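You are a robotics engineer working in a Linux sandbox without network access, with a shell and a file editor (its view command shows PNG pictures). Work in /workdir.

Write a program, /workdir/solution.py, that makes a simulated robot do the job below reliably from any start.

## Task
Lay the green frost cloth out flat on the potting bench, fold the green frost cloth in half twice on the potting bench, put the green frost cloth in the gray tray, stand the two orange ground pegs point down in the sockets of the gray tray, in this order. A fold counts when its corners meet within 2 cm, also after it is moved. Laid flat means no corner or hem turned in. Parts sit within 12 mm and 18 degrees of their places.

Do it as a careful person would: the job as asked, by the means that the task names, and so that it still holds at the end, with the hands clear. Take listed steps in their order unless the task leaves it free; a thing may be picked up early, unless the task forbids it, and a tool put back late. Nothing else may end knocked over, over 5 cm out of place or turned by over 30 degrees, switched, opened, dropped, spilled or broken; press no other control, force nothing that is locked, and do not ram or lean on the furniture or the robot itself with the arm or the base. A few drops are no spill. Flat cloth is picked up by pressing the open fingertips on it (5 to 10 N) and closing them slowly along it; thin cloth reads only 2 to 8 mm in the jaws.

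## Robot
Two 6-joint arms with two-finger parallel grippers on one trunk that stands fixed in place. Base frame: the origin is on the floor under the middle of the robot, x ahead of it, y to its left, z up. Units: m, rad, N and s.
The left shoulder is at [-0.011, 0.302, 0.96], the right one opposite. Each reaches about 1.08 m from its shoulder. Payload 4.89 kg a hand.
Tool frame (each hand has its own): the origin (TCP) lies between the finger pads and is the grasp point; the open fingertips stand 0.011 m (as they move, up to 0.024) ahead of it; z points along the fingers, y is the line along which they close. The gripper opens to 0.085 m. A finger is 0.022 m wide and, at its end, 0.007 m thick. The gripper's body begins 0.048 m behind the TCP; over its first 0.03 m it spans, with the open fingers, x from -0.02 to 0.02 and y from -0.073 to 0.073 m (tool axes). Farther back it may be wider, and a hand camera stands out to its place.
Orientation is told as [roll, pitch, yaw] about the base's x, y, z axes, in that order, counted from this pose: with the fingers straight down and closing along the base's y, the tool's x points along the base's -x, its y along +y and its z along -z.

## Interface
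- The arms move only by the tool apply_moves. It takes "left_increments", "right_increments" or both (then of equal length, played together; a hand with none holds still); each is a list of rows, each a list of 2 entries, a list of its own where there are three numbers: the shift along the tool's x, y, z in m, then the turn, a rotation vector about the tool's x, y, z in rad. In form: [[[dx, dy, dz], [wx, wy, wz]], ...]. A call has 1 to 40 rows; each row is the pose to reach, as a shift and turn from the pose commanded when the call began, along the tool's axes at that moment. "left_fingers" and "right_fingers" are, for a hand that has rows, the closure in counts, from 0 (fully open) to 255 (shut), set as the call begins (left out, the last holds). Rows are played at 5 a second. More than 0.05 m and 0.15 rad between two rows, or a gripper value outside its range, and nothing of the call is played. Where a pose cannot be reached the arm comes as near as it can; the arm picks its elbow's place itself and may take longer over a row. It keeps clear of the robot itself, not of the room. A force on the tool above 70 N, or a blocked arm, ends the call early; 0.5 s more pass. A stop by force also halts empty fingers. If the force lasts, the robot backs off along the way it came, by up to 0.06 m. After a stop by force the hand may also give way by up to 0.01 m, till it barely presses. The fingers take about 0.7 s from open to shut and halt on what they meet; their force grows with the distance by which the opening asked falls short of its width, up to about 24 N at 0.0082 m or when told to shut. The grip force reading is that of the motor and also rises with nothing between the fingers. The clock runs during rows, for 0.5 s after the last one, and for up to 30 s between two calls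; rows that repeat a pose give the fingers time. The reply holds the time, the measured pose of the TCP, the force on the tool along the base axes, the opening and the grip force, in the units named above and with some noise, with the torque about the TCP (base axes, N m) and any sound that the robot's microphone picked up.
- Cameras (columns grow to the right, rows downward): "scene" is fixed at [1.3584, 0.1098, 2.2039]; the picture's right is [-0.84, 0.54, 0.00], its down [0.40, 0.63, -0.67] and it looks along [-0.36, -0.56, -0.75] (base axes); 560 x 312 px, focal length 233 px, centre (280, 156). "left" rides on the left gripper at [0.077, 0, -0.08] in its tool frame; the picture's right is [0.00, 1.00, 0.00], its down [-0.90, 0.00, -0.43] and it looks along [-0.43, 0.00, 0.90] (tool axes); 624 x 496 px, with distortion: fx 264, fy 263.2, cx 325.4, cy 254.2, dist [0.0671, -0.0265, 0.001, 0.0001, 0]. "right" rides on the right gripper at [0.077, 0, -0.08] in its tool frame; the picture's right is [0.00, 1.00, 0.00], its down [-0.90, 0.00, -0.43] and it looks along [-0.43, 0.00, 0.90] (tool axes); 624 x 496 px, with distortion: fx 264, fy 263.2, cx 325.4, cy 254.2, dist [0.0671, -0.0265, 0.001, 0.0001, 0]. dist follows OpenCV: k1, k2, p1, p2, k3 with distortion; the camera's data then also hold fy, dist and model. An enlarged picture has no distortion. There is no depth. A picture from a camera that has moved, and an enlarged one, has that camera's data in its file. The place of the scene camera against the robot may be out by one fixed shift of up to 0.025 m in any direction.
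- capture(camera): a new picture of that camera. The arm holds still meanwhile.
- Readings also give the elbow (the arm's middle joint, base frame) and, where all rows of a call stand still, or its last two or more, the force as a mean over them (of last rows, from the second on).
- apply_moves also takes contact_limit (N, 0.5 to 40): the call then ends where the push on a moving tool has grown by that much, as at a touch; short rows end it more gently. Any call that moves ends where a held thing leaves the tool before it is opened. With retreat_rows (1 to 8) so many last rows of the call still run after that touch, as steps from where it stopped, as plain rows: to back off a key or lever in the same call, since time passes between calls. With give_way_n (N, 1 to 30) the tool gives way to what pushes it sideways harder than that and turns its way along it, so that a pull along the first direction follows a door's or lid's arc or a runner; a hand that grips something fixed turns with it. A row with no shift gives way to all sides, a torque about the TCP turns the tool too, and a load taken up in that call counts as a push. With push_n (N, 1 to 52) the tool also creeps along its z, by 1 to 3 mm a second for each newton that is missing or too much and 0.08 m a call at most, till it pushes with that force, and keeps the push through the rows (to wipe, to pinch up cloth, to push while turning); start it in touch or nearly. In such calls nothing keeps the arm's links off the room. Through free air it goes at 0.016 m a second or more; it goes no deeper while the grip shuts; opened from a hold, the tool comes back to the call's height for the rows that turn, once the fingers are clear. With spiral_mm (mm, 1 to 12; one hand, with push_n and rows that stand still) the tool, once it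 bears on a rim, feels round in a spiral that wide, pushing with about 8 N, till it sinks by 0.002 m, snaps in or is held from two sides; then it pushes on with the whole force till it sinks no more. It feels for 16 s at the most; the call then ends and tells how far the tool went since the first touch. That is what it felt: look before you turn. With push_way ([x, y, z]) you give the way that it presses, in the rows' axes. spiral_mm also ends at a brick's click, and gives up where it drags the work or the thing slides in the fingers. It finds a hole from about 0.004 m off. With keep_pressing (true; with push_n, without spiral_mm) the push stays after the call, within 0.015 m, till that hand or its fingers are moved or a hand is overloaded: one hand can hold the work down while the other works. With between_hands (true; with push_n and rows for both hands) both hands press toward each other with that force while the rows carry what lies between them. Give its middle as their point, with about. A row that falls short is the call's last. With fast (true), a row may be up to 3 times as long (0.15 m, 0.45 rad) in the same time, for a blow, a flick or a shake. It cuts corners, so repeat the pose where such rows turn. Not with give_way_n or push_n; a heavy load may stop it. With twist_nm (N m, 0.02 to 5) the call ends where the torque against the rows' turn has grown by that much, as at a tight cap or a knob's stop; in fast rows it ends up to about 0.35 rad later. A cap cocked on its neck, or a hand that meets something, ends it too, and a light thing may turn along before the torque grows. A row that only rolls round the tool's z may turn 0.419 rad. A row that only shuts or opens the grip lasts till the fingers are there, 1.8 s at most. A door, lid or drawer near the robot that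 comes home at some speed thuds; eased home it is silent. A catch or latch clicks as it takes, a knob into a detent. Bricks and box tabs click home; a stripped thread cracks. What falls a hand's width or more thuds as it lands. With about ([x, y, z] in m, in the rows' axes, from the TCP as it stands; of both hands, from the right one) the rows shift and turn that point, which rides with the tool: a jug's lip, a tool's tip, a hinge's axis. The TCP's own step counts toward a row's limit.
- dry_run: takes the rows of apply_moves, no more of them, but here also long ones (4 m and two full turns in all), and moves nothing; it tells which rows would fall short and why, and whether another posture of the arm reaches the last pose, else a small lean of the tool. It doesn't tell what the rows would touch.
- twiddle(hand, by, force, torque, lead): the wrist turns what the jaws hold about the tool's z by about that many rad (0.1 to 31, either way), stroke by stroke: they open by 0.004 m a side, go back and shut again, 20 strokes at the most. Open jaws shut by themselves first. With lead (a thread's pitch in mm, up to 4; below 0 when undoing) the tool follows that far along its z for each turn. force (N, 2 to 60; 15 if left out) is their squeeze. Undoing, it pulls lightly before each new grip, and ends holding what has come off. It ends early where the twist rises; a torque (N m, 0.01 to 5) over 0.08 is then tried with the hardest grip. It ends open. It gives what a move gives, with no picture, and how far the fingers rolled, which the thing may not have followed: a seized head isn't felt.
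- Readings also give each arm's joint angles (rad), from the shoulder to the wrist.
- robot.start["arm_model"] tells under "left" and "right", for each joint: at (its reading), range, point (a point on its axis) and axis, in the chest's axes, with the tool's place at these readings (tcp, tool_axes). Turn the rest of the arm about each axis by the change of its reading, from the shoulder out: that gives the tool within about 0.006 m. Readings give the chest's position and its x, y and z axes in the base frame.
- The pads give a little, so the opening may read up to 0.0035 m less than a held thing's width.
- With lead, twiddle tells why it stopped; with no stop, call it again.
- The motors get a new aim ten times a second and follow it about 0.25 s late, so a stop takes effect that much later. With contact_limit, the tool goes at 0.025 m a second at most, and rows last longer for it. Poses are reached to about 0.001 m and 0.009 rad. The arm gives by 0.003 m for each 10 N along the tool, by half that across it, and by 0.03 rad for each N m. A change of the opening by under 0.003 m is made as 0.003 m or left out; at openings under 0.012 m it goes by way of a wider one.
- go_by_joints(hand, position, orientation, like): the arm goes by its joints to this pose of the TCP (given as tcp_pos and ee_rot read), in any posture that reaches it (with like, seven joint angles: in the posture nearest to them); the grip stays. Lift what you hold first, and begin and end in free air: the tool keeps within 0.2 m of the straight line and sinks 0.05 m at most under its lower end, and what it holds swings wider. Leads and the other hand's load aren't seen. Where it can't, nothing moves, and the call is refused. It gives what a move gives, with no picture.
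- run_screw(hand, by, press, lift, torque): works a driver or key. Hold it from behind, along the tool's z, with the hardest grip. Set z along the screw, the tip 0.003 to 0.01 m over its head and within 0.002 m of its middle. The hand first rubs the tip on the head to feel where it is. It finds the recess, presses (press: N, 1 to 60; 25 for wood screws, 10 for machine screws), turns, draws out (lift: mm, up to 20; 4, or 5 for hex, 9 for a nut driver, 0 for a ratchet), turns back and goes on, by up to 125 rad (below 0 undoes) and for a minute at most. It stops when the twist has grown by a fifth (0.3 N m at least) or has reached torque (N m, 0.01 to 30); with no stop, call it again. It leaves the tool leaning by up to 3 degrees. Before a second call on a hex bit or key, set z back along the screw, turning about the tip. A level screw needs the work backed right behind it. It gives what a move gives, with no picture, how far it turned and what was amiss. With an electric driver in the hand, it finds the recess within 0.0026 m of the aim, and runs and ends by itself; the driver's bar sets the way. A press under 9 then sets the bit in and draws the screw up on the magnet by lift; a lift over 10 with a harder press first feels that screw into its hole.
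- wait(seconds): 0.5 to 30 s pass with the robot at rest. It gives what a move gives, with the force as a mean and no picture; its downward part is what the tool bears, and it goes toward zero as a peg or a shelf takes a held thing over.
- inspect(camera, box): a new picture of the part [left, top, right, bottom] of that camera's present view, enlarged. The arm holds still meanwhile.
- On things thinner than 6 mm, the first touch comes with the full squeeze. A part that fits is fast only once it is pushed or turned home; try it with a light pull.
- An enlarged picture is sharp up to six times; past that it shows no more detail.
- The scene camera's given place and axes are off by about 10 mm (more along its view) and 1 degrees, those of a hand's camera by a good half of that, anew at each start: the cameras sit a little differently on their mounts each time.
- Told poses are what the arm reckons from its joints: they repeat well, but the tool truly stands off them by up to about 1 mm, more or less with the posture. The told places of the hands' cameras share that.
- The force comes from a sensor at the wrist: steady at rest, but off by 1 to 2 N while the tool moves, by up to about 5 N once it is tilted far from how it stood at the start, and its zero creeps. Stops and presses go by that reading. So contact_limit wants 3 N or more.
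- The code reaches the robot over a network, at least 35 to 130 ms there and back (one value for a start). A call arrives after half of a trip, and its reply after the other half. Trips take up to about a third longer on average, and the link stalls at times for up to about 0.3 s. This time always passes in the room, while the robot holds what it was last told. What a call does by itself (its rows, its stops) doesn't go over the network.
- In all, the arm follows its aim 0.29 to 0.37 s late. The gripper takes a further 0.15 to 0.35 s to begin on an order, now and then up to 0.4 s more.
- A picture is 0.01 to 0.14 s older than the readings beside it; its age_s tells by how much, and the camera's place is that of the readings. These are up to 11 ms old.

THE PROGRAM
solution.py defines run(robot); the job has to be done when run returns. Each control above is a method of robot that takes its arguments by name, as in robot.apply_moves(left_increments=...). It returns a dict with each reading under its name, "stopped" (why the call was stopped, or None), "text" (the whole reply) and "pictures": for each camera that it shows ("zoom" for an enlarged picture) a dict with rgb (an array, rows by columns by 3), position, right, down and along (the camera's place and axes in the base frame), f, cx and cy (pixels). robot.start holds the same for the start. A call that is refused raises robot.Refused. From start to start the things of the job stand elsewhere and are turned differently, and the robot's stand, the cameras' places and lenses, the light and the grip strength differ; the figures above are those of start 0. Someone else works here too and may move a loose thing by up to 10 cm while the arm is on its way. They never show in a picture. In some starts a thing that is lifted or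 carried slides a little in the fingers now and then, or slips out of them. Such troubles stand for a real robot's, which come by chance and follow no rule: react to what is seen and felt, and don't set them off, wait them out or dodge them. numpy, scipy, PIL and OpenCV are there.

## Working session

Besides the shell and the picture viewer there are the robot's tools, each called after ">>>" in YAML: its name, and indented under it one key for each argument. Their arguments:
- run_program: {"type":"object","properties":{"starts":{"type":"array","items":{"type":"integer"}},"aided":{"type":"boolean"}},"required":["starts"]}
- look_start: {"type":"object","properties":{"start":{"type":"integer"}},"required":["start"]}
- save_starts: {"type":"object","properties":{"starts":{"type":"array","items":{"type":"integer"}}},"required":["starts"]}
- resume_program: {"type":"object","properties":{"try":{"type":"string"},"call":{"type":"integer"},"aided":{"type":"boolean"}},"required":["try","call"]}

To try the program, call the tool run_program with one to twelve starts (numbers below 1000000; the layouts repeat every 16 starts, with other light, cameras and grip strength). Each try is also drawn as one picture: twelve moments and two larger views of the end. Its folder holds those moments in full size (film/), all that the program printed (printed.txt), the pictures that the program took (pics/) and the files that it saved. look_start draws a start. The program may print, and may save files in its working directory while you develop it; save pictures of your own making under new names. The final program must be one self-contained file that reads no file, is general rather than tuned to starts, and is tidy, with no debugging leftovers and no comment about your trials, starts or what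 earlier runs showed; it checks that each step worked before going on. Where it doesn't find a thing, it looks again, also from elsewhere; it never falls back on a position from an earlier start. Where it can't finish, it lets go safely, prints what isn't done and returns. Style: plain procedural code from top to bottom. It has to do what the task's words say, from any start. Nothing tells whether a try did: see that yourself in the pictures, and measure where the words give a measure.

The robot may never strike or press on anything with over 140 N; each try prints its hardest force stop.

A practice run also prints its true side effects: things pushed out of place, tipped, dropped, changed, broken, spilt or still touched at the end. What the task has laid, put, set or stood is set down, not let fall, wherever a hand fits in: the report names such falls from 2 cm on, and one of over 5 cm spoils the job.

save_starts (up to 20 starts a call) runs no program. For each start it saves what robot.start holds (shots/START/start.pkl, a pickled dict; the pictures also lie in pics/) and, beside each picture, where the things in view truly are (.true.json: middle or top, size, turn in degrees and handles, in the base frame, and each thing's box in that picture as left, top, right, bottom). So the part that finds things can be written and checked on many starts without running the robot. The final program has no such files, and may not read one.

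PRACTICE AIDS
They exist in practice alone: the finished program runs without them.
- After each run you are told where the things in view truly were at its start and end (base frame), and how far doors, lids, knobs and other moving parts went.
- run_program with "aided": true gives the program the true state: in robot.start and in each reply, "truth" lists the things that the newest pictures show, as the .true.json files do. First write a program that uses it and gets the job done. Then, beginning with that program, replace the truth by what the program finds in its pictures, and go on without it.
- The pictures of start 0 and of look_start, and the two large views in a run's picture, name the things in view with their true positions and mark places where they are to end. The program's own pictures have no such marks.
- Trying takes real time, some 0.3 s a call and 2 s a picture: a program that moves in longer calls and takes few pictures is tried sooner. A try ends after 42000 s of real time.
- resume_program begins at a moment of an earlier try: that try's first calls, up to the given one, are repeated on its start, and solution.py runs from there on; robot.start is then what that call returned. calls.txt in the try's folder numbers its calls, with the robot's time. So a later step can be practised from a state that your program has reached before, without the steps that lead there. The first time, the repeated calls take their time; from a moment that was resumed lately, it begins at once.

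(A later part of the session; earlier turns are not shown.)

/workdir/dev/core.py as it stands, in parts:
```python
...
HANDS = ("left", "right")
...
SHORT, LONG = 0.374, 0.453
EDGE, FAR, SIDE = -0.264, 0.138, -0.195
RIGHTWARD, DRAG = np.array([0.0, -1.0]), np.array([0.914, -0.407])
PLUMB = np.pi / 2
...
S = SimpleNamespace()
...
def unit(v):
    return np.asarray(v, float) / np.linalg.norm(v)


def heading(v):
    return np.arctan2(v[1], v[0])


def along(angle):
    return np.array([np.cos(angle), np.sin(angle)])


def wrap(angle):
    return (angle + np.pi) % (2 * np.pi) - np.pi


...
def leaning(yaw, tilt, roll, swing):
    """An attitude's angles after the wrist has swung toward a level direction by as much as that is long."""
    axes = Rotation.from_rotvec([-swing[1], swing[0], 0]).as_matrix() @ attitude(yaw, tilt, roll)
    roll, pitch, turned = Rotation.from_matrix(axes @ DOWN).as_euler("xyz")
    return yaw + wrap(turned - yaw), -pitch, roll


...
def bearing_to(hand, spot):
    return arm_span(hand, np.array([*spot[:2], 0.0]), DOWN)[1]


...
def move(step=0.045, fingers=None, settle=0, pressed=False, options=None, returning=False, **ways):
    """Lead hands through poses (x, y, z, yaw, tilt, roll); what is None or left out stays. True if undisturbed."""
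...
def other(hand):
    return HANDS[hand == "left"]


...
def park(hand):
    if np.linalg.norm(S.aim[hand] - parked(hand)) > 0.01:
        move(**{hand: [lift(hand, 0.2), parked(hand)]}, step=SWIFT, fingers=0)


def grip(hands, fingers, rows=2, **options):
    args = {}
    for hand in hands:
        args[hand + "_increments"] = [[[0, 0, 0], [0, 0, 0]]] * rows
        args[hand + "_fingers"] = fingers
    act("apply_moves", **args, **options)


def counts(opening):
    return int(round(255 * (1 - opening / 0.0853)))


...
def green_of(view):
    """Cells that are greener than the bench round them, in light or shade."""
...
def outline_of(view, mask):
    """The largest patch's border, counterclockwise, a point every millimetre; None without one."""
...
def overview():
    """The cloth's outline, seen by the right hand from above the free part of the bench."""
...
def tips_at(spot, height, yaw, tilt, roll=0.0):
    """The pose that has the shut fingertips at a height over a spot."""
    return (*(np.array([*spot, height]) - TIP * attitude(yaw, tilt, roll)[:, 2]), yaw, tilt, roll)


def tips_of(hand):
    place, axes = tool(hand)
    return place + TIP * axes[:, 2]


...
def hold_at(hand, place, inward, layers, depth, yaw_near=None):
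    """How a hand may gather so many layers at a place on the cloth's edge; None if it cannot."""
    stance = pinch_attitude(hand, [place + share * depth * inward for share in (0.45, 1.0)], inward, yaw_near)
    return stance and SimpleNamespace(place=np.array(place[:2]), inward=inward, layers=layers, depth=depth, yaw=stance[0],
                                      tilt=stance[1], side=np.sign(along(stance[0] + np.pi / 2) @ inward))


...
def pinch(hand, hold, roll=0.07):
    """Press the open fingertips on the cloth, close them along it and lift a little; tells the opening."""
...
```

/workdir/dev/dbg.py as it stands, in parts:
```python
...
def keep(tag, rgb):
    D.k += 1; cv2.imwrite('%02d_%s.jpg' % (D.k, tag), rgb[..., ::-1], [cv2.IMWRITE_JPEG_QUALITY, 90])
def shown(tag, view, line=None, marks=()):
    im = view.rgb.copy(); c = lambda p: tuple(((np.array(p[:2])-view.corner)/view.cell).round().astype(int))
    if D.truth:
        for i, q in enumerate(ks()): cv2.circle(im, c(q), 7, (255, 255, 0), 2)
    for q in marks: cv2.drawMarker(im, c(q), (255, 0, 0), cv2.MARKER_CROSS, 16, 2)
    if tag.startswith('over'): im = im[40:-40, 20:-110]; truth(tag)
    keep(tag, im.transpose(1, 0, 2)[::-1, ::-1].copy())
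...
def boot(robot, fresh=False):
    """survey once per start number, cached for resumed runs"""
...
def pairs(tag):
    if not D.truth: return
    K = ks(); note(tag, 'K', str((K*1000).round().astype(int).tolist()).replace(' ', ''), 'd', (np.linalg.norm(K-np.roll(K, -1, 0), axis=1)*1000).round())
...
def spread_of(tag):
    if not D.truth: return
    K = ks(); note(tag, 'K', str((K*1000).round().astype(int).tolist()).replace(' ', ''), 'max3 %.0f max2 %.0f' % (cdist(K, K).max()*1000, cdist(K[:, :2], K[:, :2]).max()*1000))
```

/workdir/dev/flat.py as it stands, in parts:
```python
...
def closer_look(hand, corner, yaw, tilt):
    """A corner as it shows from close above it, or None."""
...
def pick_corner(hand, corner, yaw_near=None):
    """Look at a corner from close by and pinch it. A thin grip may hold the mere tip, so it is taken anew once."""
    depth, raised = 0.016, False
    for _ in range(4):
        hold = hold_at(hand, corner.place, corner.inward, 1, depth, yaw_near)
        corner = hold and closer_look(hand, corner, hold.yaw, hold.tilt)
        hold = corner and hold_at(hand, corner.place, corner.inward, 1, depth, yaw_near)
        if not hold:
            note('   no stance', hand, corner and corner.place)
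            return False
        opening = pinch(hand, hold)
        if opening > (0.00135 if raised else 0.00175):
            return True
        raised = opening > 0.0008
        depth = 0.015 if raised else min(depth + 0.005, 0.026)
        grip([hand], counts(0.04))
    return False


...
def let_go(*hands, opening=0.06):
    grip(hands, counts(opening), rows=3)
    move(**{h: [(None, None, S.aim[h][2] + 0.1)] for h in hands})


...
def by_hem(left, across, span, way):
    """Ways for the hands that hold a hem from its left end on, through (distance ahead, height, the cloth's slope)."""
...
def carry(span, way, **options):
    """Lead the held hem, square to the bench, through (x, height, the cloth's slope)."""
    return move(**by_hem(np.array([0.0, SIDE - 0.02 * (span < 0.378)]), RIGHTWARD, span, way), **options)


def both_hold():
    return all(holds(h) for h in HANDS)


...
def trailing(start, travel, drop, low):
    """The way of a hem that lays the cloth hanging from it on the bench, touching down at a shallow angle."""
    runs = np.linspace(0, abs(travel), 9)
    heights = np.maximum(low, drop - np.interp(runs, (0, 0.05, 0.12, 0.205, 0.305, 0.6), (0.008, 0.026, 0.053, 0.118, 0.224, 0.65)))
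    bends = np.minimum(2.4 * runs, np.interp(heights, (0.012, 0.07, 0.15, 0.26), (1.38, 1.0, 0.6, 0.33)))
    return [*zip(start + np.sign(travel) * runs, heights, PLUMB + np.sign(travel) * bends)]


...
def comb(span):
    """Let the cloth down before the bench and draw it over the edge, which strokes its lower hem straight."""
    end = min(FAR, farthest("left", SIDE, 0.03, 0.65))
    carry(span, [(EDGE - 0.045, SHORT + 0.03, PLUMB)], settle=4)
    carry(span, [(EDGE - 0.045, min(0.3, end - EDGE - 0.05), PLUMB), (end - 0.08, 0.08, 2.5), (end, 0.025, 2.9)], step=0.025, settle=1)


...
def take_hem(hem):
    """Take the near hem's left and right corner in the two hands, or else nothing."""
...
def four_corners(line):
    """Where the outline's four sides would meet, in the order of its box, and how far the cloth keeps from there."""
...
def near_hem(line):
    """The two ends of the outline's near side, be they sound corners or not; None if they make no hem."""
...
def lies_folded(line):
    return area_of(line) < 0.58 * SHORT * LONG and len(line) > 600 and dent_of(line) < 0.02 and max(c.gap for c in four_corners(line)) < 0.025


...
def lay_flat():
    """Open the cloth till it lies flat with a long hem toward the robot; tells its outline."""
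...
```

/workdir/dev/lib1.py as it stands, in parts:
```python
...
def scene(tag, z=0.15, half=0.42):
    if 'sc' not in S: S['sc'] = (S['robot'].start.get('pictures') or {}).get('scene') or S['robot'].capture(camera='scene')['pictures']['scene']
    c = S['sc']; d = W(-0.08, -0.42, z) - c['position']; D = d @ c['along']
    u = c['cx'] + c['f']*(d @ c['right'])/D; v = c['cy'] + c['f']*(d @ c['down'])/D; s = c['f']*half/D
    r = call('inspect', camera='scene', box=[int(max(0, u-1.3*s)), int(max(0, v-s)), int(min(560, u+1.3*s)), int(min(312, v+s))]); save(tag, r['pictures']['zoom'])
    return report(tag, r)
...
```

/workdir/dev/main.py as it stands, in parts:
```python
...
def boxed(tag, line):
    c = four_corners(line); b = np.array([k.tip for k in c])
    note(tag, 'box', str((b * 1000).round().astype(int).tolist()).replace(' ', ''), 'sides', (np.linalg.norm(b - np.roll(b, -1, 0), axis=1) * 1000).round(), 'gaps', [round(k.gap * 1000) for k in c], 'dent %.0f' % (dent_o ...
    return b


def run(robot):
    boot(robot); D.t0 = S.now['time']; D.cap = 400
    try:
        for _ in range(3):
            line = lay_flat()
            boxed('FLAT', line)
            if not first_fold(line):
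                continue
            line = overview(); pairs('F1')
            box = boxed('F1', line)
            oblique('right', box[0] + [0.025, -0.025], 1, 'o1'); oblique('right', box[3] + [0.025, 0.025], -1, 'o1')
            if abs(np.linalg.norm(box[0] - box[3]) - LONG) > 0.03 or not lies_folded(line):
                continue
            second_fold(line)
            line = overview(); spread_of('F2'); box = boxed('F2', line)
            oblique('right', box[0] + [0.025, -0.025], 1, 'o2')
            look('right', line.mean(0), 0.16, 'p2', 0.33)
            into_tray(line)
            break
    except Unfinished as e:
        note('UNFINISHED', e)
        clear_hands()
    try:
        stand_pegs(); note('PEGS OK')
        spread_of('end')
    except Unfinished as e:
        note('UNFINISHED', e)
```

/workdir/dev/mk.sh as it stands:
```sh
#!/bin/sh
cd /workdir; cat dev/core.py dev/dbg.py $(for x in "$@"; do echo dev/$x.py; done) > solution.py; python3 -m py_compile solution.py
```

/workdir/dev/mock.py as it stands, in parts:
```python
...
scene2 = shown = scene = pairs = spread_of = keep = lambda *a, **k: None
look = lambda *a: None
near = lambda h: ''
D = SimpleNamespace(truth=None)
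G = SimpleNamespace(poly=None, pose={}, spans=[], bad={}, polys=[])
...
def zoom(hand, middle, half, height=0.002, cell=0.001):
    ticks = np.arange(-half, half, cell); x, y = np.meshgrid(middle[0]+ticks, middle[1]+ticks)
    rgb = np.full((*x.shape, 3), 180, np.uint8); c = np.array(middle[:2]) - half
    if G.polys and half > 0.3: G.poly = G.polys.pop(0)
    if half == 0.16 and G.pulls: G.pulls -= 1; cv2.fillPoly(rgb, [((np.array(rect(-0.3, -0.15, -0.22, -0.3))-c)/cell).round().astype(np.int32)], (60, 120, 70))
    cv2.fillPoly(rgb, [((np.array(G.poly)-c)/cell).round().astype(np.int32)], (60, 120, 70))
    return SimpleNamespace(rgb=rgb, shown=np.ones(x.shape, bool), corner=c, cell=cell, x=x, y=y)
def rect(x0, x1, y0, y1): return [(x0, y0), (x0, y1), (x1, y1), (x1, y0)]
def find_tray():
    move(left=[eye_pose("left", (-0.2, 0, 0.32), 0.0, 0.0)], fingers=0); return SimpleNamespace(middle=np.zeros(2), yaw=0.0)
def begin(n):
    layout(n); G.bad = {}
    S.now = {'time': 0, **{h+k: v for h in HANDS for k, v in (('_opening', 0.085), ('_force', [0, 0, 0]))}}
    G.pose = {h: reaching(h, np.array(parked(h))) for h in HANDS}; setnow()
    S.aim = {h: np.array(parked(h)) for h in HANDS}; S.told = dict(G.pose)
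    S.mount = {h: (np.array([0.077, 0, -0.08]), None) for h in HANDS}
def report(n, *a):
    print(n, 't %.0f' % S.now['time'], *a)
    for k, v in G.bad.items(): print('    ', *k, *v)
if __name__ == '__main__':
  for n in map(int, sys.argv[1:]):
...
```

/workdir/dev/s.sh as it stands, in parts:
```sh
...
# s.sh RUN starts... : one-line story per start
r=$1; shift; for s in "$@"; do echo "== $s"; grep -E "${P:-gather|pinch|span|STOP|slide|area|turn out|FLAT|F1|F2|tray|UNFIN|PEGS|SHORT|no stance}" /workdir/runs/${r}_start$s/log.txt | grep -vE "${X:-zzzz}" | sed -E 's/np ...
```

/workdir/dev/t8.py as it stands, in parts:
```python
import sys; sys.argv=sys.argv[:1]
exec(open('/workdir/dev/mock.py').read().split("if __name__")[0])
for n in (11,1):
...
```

```bash
cd /workdir; cp dev/fold.py dev/fold_rev.py; cat > dev/fold.py <<'P'


# ----------------------------------------------------------------- folding

def lead(middle, across, span, way, **options):
    """Lead the held hem along a way that is counted from a middle."""
    return move(**by_hem(middle - span / 2 * across, across, span, way), **options)


def held_hem():
    """The middle, direction and length of the line from the left fingertips to the right ones."""
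    left, right = (tips_of(h)[:2] for h in HANDS)
    return (left + right) / 2, unit(right - left), np.linalg.norm(right - left)


def laid_corner(hand, spot, outward):
    """The corner of the cloth that lies about a spot under a hand."""
    view = zoom(hand, spot, 0.06, cell=0.0005)
    line = outline_of(view, green_of(view))
    shown('low', view); keep('raw', snap(hand)['rgb'])
    return spot if line is None else line[np.argmax(line @ outward)]


def fold_over(middle, across, span, width, half, side):
    """Bring the held hem down on the free one, which lies about a middle beyond the hands (side 1) or before them."""
    def way(*steps):
        return [(-side * run, height, PLUMB + side * bend) for run, height, bend in steps]

    outward = side * along(heading(across) + np.pi / 2)
    lead(middle, across, span, way((half + 0.018, half, -0.23), (half + 0.018, half - 0.037, 0.07), (0.8 * half, 0.775 * half, 0.42)), step=0.025, settle=1)
    for h in HANDS: keep('raw', snap(h)['rgb'])
    lead(middle, across, span, way((0.105, 0.125, 0.72)), step=0.025, settle=1)
    if not both_hold():
        return False
    left, right = (laid_corner(h, middle + end * width / 2 * across, outward + 0.6 * end * across) for h, end in zip(HANDS, (-1, 1)))
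    note('low', left.round(4), right.round(4)); pairs('look')
    lead((left + right) / 2, unit(right - left), span, way((0.045, 0.067, 1.07), (0.02, 0.014, 1.37)), step=0.02, settle=1)
    note('tips', *[tips_of(h).round(3) for h in HANDS]); scene2('rel', [*middle, 0.02], 0.28)
    let_go(*HANDS, opening=0.04)
    park("left")
    return True


def first_fold(line):
    """Raise the flat cloth's far tips, draw it nearer by its near hem and turn that over onto the far one."""
    far = four_corners(line)[1:3]
    for corner in far:
        if pick_corner("right", corner):
            let_go("right", opening=0.04)
    line = overview(); pairs('raised')
    hem = near_hem(line)
    if not (hem and take_hem(hem)):
        return False
    middle, across, span = held_hem()
    lead(middle, across, span - 0.015, [(0.0, 0.08, 0.6)], step=0.03)
    lead(middle, across, LONG - 0.016, [(0.0, 0.08, 0.6)], step=0.0008, options={"contact_limit": 3})
    span = held_hem()[2] - 0.003
    note('span %.3f' % span, [(S.now[h + '_opening'], near(h)) for h in HANDS])
    across, middle = unit(far[1].tip - far[0].tip), (far[0].tip + far[1].tip) / 2
    ahead = along(heading(across) + np.pi / 2)
    middle = middle + (HEM - middle[0]) / ahead[0] * ahead
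    return both_hold() and lead(middle, across, span, [(-0.168, 0.256, 1.15)], step=0.025) and fold_over(middle, across, span, LONG, SHORT / 2, 1)


def left_behind(hand, corner):
    """Lift a pinched corner back a little; True if cloth still lies where it was."""
    pose = tuple(S.aim[hand])
    move(**{hand: [(*(S.aim[hand][:3] + [*(0.035 * corner.inward), 0.035]),)]}, settle=1)
    view = zoom(hand, corner.place + 0.006 * corner.inward, 0.02, cell=0.0005)
    shown('behind', view); note('   behind', green_of(view).mean().round(2)); pairs('   lifted')
    move(**{hand: [pose]})
    return green_of(view).mean() > 0.15


def pick_layers(hand, corner, depths, yaw_near, layers):
    for depth in depths:
        hold = hold_at(hand, corner.place, corner.inward, layers, depth, yaw_near)
        seen = hold and closer_look(hand, corner, hold.yaw, hold.tilt)
        hold = seen and hold_at(hand, seen.place, corner.inward, layers, depth, yaw_near)
        if not hold:
            note('no stance', hand)
            return False
        corner.place = seen.place
        if pinch(hand, hold, 0.1) > 0.0014 and not left_behind(hand, corner):
            return True
        grip([hand], counts(0.04))
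    return False


def second_fold(line):
    """Hang the strip by its left end, turn it, lay the free half on the bench and the held half back over it."""
    closed, loose = four_corners(line)[:2]
    if not pick_layers("right", loose, (0.021, 0.021, 0.026), -0.8, 2):
        return False
    move(right=[tips_at(tips_of("right")[:2], 0.015, *leaning(*S.aim["right"][3:], [0.55, -0.2]))])
    if not pick_layers("left", closed, (0.016, 0.021), 0.8, 2):
        return False
    S.turn = {h: 0.0 for h in HANDS}
    left, span = tips_of("left")[:2], held_hem()[2]
    move(**by_hem(left, along(-0.6), span, [(0.0, 0.15, 2.2)]), step=0.04)
    middle, top = np.array([-0.235, SIDE - 0.1]), [(0.065, LONG + 0.03, PLUMB)]
    lead(middle, RIGHTWARD, span, top)
    lead(middle, RIGHTWARD, SHORT / 2 - 0.016, top, step=0.0008, options={"contact_limit": 3})
    span = held_hem()[2] - 0.003
    note('span %.3f' % span, [(S.now[h + '_opening'], near(h)) for h in HANDS]); scene('hang', 0.25, 0.42)
    return (both_hold() and lead(middle, RIGHTWARD, span, [(-0.04, LONG + 0.02, PLUMB)], settle=5)
            and lead(middle, RIGHTWARD, span, trailing(-0.04, 0.245, LONG, 0.0), step=0.02)
            and fold_over(middle, RIGHTWARD, span, SHORT / 2, LONG / 2, -1))


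def into_tray(line):
    """Take the packet by its four corners, hang it over the tray and lay it in."""
    _, opposite, _, corner = four_corners(line)
    size, inward = np.linalg.norm(opposite.tip - corner.tip), unit(opposite.tip - corner.tip)
    park("right")
    tray = find_tray()
    hand = min(HANDS, key=lambda h: np.linalg.norm(tray.middle + (0.11, 0.09) - S.shoulder[h][:2]))
    park(other(hand))
    if not pick_layers(hand, corner, (0.024, 0.024, 0.028), bearing_to(hand, corner.place), 4):
        return False
    way = along(tray.yaw + np.arctan2(SHORT / 2, LONG / 2))
    start = S.aim[hand][3]
    yaw, far, drop = start + wrap(heading(way) - heading(inward)), tray.middle + size / 2 * way, size - 0.005
    move(**{hand: [tips_at(corner.tip + run * inward, height, start, 0.0) for run, height in ((0.05, 0.06), (0.14, 0.2), (0.13, 0.37))]
            + [tips_at(far + 0.015 * way, 0.37, yaw, 0.0)]}, step=0.035, settle=4)
    spread_of('hung'); scene2('hung', [*far, 0.2], 0.25)
    slope = (-0.015, drop + 0.01), (0.03, drop - 0.01), (0.09, drop - 0.045), (0.18, drop - 0.13), (size - 0.045, 0.08), (size - 0.03, 0.035)
    move(**{hand: [tips_at(far - run * way, height, yaw, 0.0) for run, height in slope]}, step=0.02, settle=1)
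    let_go(hand, opening=0.04)
    look(hand, tray.middle, 0.17, 'tray', 0.37, 0.02); spread_of('tray')
    return True
P
python3 - <<'P'
import sys; sys.path.insert(0,'dev')
from ed import *
sub('core','EDGE, FAR, SIDE = -0.264, 0.138, -0.195','EDGE, HEM, FAR, SIDE = -0.264, -0.045, 0.138, -0.195')
P
cat > dev/mock2.py <<'P'
exec(open('/workdir/dev/mock.py').read().split("if __name__")[0])
snap = lambda h: {'rgb': 0}
left_behind0 = left_behind
left_behind = lambda h, c: left_behind0(h, c) and False
laid_corner = lambda h, s, o: s
for n in map(int, sys.argv[1:]):
    begin(n); D.thick = 0; r = []
    note = lambda *a: print('   note', *a) if 'no stance' in str(a[0]) else None
    G.poly = rect(-0.22, 0.154, -0.18, -0.633); line = overview(); G.bad = {}; G.spans = [0.425]; r.append(first_fold(line))
    G.poly = rect(-0.232, -0.045, -0.18, -0.633); line = overview(); G.spans = [0.16]; r.append(second_fold(line))
    G.poly = rect(-0.235, -0.008, -0.2, -0.39); r.append(into_tray(overview()))
    report(n, r)
P
python3 dev/mock2.py 0 1 9 5 14 11 10 7 2>&1 | cut -c1-150
```

```text
0 t 154 [True, True, True]
     tray right pinch<pick_corner 0.053 [[-0.45, 0.67, 0.36], [0.13, -0.18, 0.01]]
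     tray right let_go<first_fold 0.037 [[-0.45, 0.67, 0.36], [0.13, -0.18, 0.02]]
     j6 left lead<fold_over 0.004 [[-0.07, -0.2, 0.04], [-0.07, -0.61, 0.04]]
     j6 left let_go<fold_over 0.006 [[-0.07, -0.2, 0.14], [-0.07, -0.61, 0.14]]
     j6 left park<fold_over 0.007 [[-0.07, -0.2, 0.2], [-0.07, -0.61, 0.14]]
     arms pinch<pick_layers 0.001 [[-0.22, -0.19, 0.1], [-0.05, -0.2, 0.04]]
     arms left_behind<<lambda> 0.001 [[-0.2, -0.21, 0.07], [-0.05, -0.2, 0.04]]
     arms second_fold 0.041 [[-0.23, -0.19, 0.11], [-0.07, -0.25, 0.11]]
     tray left lead<fold_over 0.007 [[-0.21, -0.22, 0.04], [-0.21, -0.38, 0.03]]
     tray left let_go<fold_over 0.007 [[-0.21, -0.22, 0.04], [-0.21, -0.38, 0.03]]
     j6 left into_tray 0.191 [[-0.09, -0.07, 0.09], [-0.25, -0.8, 0.36]]
     j6 left let_go<into_tray 0.18 [[-0.09, -0.07, 0.16], [-0.25, -0.8, 0.36]]
1 t 150 [True, True, True]
     tray right pinch<pick_corner 0.003 [[-0.45, 0.51, 0.36], [0.14, -0.19, 0.02]]
     arms closer_look<pick_layers 0.0 [[-0.23, -0.18, 0.12], [-0.05, -0.2, 0.03]]
     arms pinch<pick_layers 0.0 [[-0.23, -0.18, 0.12], [-0.05, -0.2, 0.03]]
     strain left lead<fold_over 0.02 [[-0.01, -0.21, 0.23], [0.01, -0.39, 0.24]]
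     tray left lead<fold_over 0.005 [[-0.21, -0.22, 0.04], [-0.21, -0.38, 0.03]]
     tray left let_go<fold_over 0.005 [[-0.21, -0.22, 0.04], [-0.21, -0.38, 0.03]]
9 t 147 [True, True, True]
     tray right pinch<pick_corner 0.008 [[-0.45, 0.41, 0.36], [0.14, -0.19, 0.02]]
     tray left lead<fold_over 0.007 [[-0.21, -0.22, 0.04], [-0.21, -0.38, 0.03]]
     tray left let_go<fold_over 0.007 [[-0.21, -0.22, 0.04], [-0.21, -0.38, 0.03]]
   note    no stance right None
5 t 143 [True, True, True]
     arms second_fold 0.062 [[-0.24, -0.19, 0.1], [-0.07, -0.24, 0.1]]
     tray left lead<fold_over 0.007 [[-0.21, -0.22, 0.04], [-0.21, -0.38, 0.03]]
     tray left let_go<fold_over 0.007 [[-0.21, -0.22, 0.04], [-0.21, -0.38, 0.03]]
   note    no stance right None
14 t 136 [True, True, True]
     arms left_behind<<lambda> 0.023 [[-0.2, -0.22, 0.07], [-0.05, -0.2, 0.04]]
     tray left lead<fold_over 0.007 [[-0.21, -0.22, 0.04], [-0.21, -0.38, 0.03]]
     tray left let_go<fold_over 0.007 [[-0.21, -0.22, 0.04], [-0.21, -0.38, 0.03]]
11 t 147 [True, True, True]
     tray right pinch<pick_corner 0.008 [[-0.3, 0.54, 0.36], [0.14, -0.19, 0.02]]
     tray right pinch<pick_layers 0.001 [[-0.3, 0.54, 0.36], [-0.06, -0.19, 0.01]]
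     tray left lead<fold_over 0.007 [[-0.21, -0.22, 0.04], [-0.21, -0.38, 0.03]]
     tray left let_go<fold_over 0.007 [[-0.21, -0.22, 0.04], [-0.21, -0.38, 0.03]]
10 t 146 [True, True, True]
     tray right pinch<pick_corner 0.011 [[-0.45, 0.49, 0.36], [0.13, -0.18, 0.01]]
     tray right pinch<pick_layers 0.001 [[-0.45, 0.49, 0.36], [-0.06, -0.19, 0.01]]
     tray left lead<fold_over 0.007 [[-0.21, -0.22, 0.04], [-0.21, -0.38, 0.03]]
     tray left let_go<fold_over 0.007 [[-0.21, -0.22, 0.04], [-0.21, -0.38, 0.03]]
7 t 147 [True, True, True]
     tray right pinch<pick_corner 0.046 [[-0.45, 0.64, 0.36], [0.13, -0.18, 0.01]]
     tray right let_go<first_fold 0.03 [[-0.45, 0.64, 0.36], [0.13, -0.18, 0.03]]
     tray left lead<fold_over 0.007 [[-0.21, -0.22, 0.04], [-0.21, -0.38, 0.03]]
     tray left let_go<fold_over 0.007 [[-0.21, -0.22, 0.04], [-0.21, -0.38, 0.03]]
```

```bash
cd /workdir; python3 - <<'P'
import sys; sys.path.insert(0,'dev')
from ed import *
cut('fold','def first_fold','    hem = near_hem(line)','''def first_fold(line):
    """Draw the flat cloth nearer by its near hem and turn that over onto the far one."""
    far = four_corners(line)[1:3]
''')
sub('fold','(half + 0.018, half, -0.23), (half + 0.018, half - 0.037, 0.07)','(half + 0.008, half, -0.2), (half + 0.008, half - 0.037, 0.07)')
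sub('fold','> 0.0014 and not left_behind(hand, corner):','> 0.0014 and not (layers > 1 and left_behind(hand, corner)):')
sub('fold','closed, (0.016, 0.021), 0.8, 2)','closed, (0.016, 0.021), 0.8, 1)')
sub('fold','    left, span = tips_of("left")[:2], held_hem()[2]\n    move(**by_hem(left, along(-0.6), span, [(0.0, 0.15, 2.2)]), step=0.04)\n',
 '    middle, across, span = held_hem()\n    lead(middle, across, span, [(0.0, 0.04, 2.8)])\n    lead(middle + [0.0, -0.04], along(-0.6), span, [(0.0, 0.15, 2.2)], step=0.04)\n')
sub('fold','key=lambda h: np.linalg.norm(tray.middle + (0.11, 0.09) - S.shoulder[h][:2]))','key=lambda h: cdist([corner.tip, tray.middle + (0.11, 0.09)], [S.shoulder[h][:2]]).max())')
sub('flat','''(end, 0.025, 2.9)], step=0.025, settle=1)
''','''(end, 0.022, 2.95)], step=0.025, settle=1)
    carry(span, [(end, -0.002, 3.1)], step=0.008, options={"contact_limit": 4})
''')
sub('flat','which strokes its lower hem straight."""','which strokes its lower hem straight.\n\n    The held corners are set down hard, which leaves their tips standing up for the grips of several layers.\n    """')
s=open('dev/main.py').read()
s=s[:s.index('def run(robot)')]+'''def run(robot):
    boot(robot); D.t0 = S.now['time']; D.cap = 450
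    try:
        for _ in range(2):
            line = lay_flat()
            boxed('FLAT', line)
            if not first_fold(line):
                continue
            line = overview(); pairs('F1')
            box = boxed('F1', line)
            if abs(np.linalg.norm(box[0] - box[3]) - LONG) > 0.03 or not lies_folded(line):
                continue
            if not second_fold(line): break
            line = overview(); spread_of('F2'); box = boxed('F2', line)
            look('right', line.mean(0), 0.16, 'p2', 0.33)
            into_tray(line)
            break
    except Unfinished as e:
        note('UNFINISHED', e)
'''
open('dev/main.py','w').write(s)
P
python3 dev/mock2.py 0 1 9 5 14 11 10 7 2>&1 | grep -v "tray left l" | cut -c1-150
```

```text
0 t 125 [True, True, True]
     j6 left lead<fold_over 0.004 [[-0.07, -0.2, 0.04], [-0.07, -0.61, 0.04]]
     j6 left let_go<fold_over 0.006 [[-0.07, -0.2, 0.14], [-0.07, -0.61, 0.14]]
     j6 left park<fold_over 0.007 [[-0.07, -0.2, 0.2], [-0.07, -0.61, 0.14]]
     tray right pinch<pick_layers 0.001 [[-0.45, 0.67, 0.36], [-0.06, -0.19, 0.01]]
     arms pinch<pick_layers 0.001 [[-0.22, -0.19, 0.1], [-0.05, -0.2, 0.04]]
     arms lead<second_fold 0.088 [[-0.22, -0.19, 0.08], [-0.06, -0.21, 0.08]]
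1 t 126 [True, True, True]
     tray right pinch<pick_layers 0.001 [[-0.45, 0.51, 0.36], [-0.06, -0.19, 0.01]]
     arms closer_look<pick_layers 0.0 [[-0.23, -0.18, 0.13], [-0.05, -0.2, 0.03]]
     arms pinch<pick_layers 0.0 [[-0.23, -0.18, 0.12], [-0.05, -0.2, 0.03]]
     arms lead<second_fold 0.026 [[-0.22, -0.19, 0.06], [-0.05, -0.2, 0.06]]
     strain left lead<fold_over 0.011 [[-0.02, -0.21, 0.23], [-0.0, -0.39, 0.24]]
9 t 123 [True, True, True]
5 t 128 [True, True, True]
     arms lead<second_fold 0.141 [[-0.23, -0.19, 0.05], [-0.06, -0.2, 0.05]]
14 t 120 [True, True, True]
11 t 123 [True, True, True]
     tray right pinch<pick_layers 0.001 [[-0.3, 0.54, 0.36], [-0.06, -0.19, 0.01]]
10 t 120 [True, True, True]
     tray right pinch<pick_layers 0.001 [[-0.45, 0.49, 0.36], [-0.06, -0.19, 0.01]]
7 t 122 [True, True, True]
```

```bash
cd /workdir; cat > dev/t9.py <<'P'
exec(open('/workdir/dev/mock.py').read().split("if __name__")[0])
for n in (0,1,9,5,14,11,10,7,3,13):
    begin(n); out=[]
    for h,p,i,yn in (('right',(-0.045,-0.18),(-1,-1),-0.8),('left',(-0.232,-0.18),(1,-1),0.8),('right',(-0.07,-0.19),(-1,-1),-0.8)):
        hold=hold_at(h,np.array(p),unit(i),2,0.021,yn); out.append((h[0], round(hold.yaw,2), round(hold.tilt,2)))
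    print(n,out)
P
python3 dev/t9.py | sed 's/np.float64//g'
```

```text
0 [('r', (-0.79), (0.0)), ('l', (0.79), (0.0)), ('r', (-0.79), (0.0))]
1 [('r', (-0.79), (0.0)), ('l', (0.79), (0.0)), ('r', (-0.79), (0.0))]
9 [('r', (-0.79), (0.0)), ('l', (0.79), (0.0)), ('r', (-0.79), (0.0))]
5 [('r', (2.36), (-0.2)), ('l', (0.79), (0.0)), ('r', (-0.79), (0.0))]
14 [('r', (-0.79), (0.0)), ('l', (0.79), (0.0)), ('r', (-0.79), (0.0))]
11 [('r', (-0.79), (0.0)), ('l', (0.79), (0.0)), ('r', (-0.79), (0.0))]
10 [('r', (-0.79), (0.0)), ('l', (0.79), (0.0)), ('r', (-0.79), (0.0))]
7 [('r', (-0.79), (0.0)), ('l', (0.79), (0.0)), ('r', (-0.79), (0.0))]
3 [('r', (-0.79), (0.0)), ('l', (0.79), (0.0)), ('r', (-0.79), (0.0))]
13 [('r', (-0.79), (0.0)), ('l', (0.79), (0.0)), ('r', (-0.79), (0.0))]
```

```bash
cd /workdir; python3 - <<'P'
import sys; sys.path.insert(0,'dev')
from ed import *
sub('core','-0.264, -0.045,','-0.264, -0.056,')
sub('fold','[0.55, -0.2]','[0.45, -0.4]')
sub('fold','    lead(middle, across, span, [(0.0, 0.04, 2.8)])\n    lead(middle + [0.0, -0.04], along(-0.6), span, [(0.0, 0.15, 2.2)], step=0.04)\n',
 '    move(left=[tips_at(tips_of("left")[:2], 0.02, *leaning(*S.aim["left"][3:], [-0.1, 0.4]))])\n    lead(middle + [0.0, -0.07], along(-0.9), span, [(0.0, 0.15, 2.0)], step=0.04)\n')
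sub('fold','middle, across, span = held_hem()\n    move(left','middle, _, span = held_hem()\n    move(left')
s=open('dev/mock2.py').read().replace('rect(-0.232, -0.045','rect(-0.243, -0.056'); open('dev/mock2.py','w').write(s)
P
python3 dev/mock2.py 0 1 9 5 14 11 10 7 13 2>&1 | grep -v "tray left l\|j6" | cut -c1-150
```

```text
0 t 125 [True, True, True]
     tray right pinch<pick_layers 0.001 [[-0.45, 0.67, 0.36], [-0.07, -0.19, 0.01]]
1 t 127 [True, True, True]
     tray right pinch<pick_layers 0.001 [[-0.45, 0.51, 0.36], [-0.07, -0.19, 0.01]]
     strain left lead<fold_over 0.011 [[-0.02, -0.21, 0.23], [-0.0, -0.39, 0.24]]
9 t 123 [True, True, True]
5 t 121 [True, True, True]
     tray right pinch<pick_layers 0.0 [[-0.45, 0.64, 0.36], [-0.07, -0.19, 0.02]]
14 t 121 [True, True, True]
11 t 124 [True, True, True]
10 t 121 [True, True, True]
     tray right pinch<pick_layers 0.001 [[-0.45, 0.49, 0.36], [-0.07, -0.19, 0.01]]
7 t 123 [True, True, True]
13 t 122 [True, True, True]
     tray right pinch<pick_layers 0.001 [[-0.45, 0.67, 0.36], [-0.07, -0.19, 0.01]]
```

```bash
cd /workdir; dev/mk.sh flat fold main
```

```text
(no output)
```

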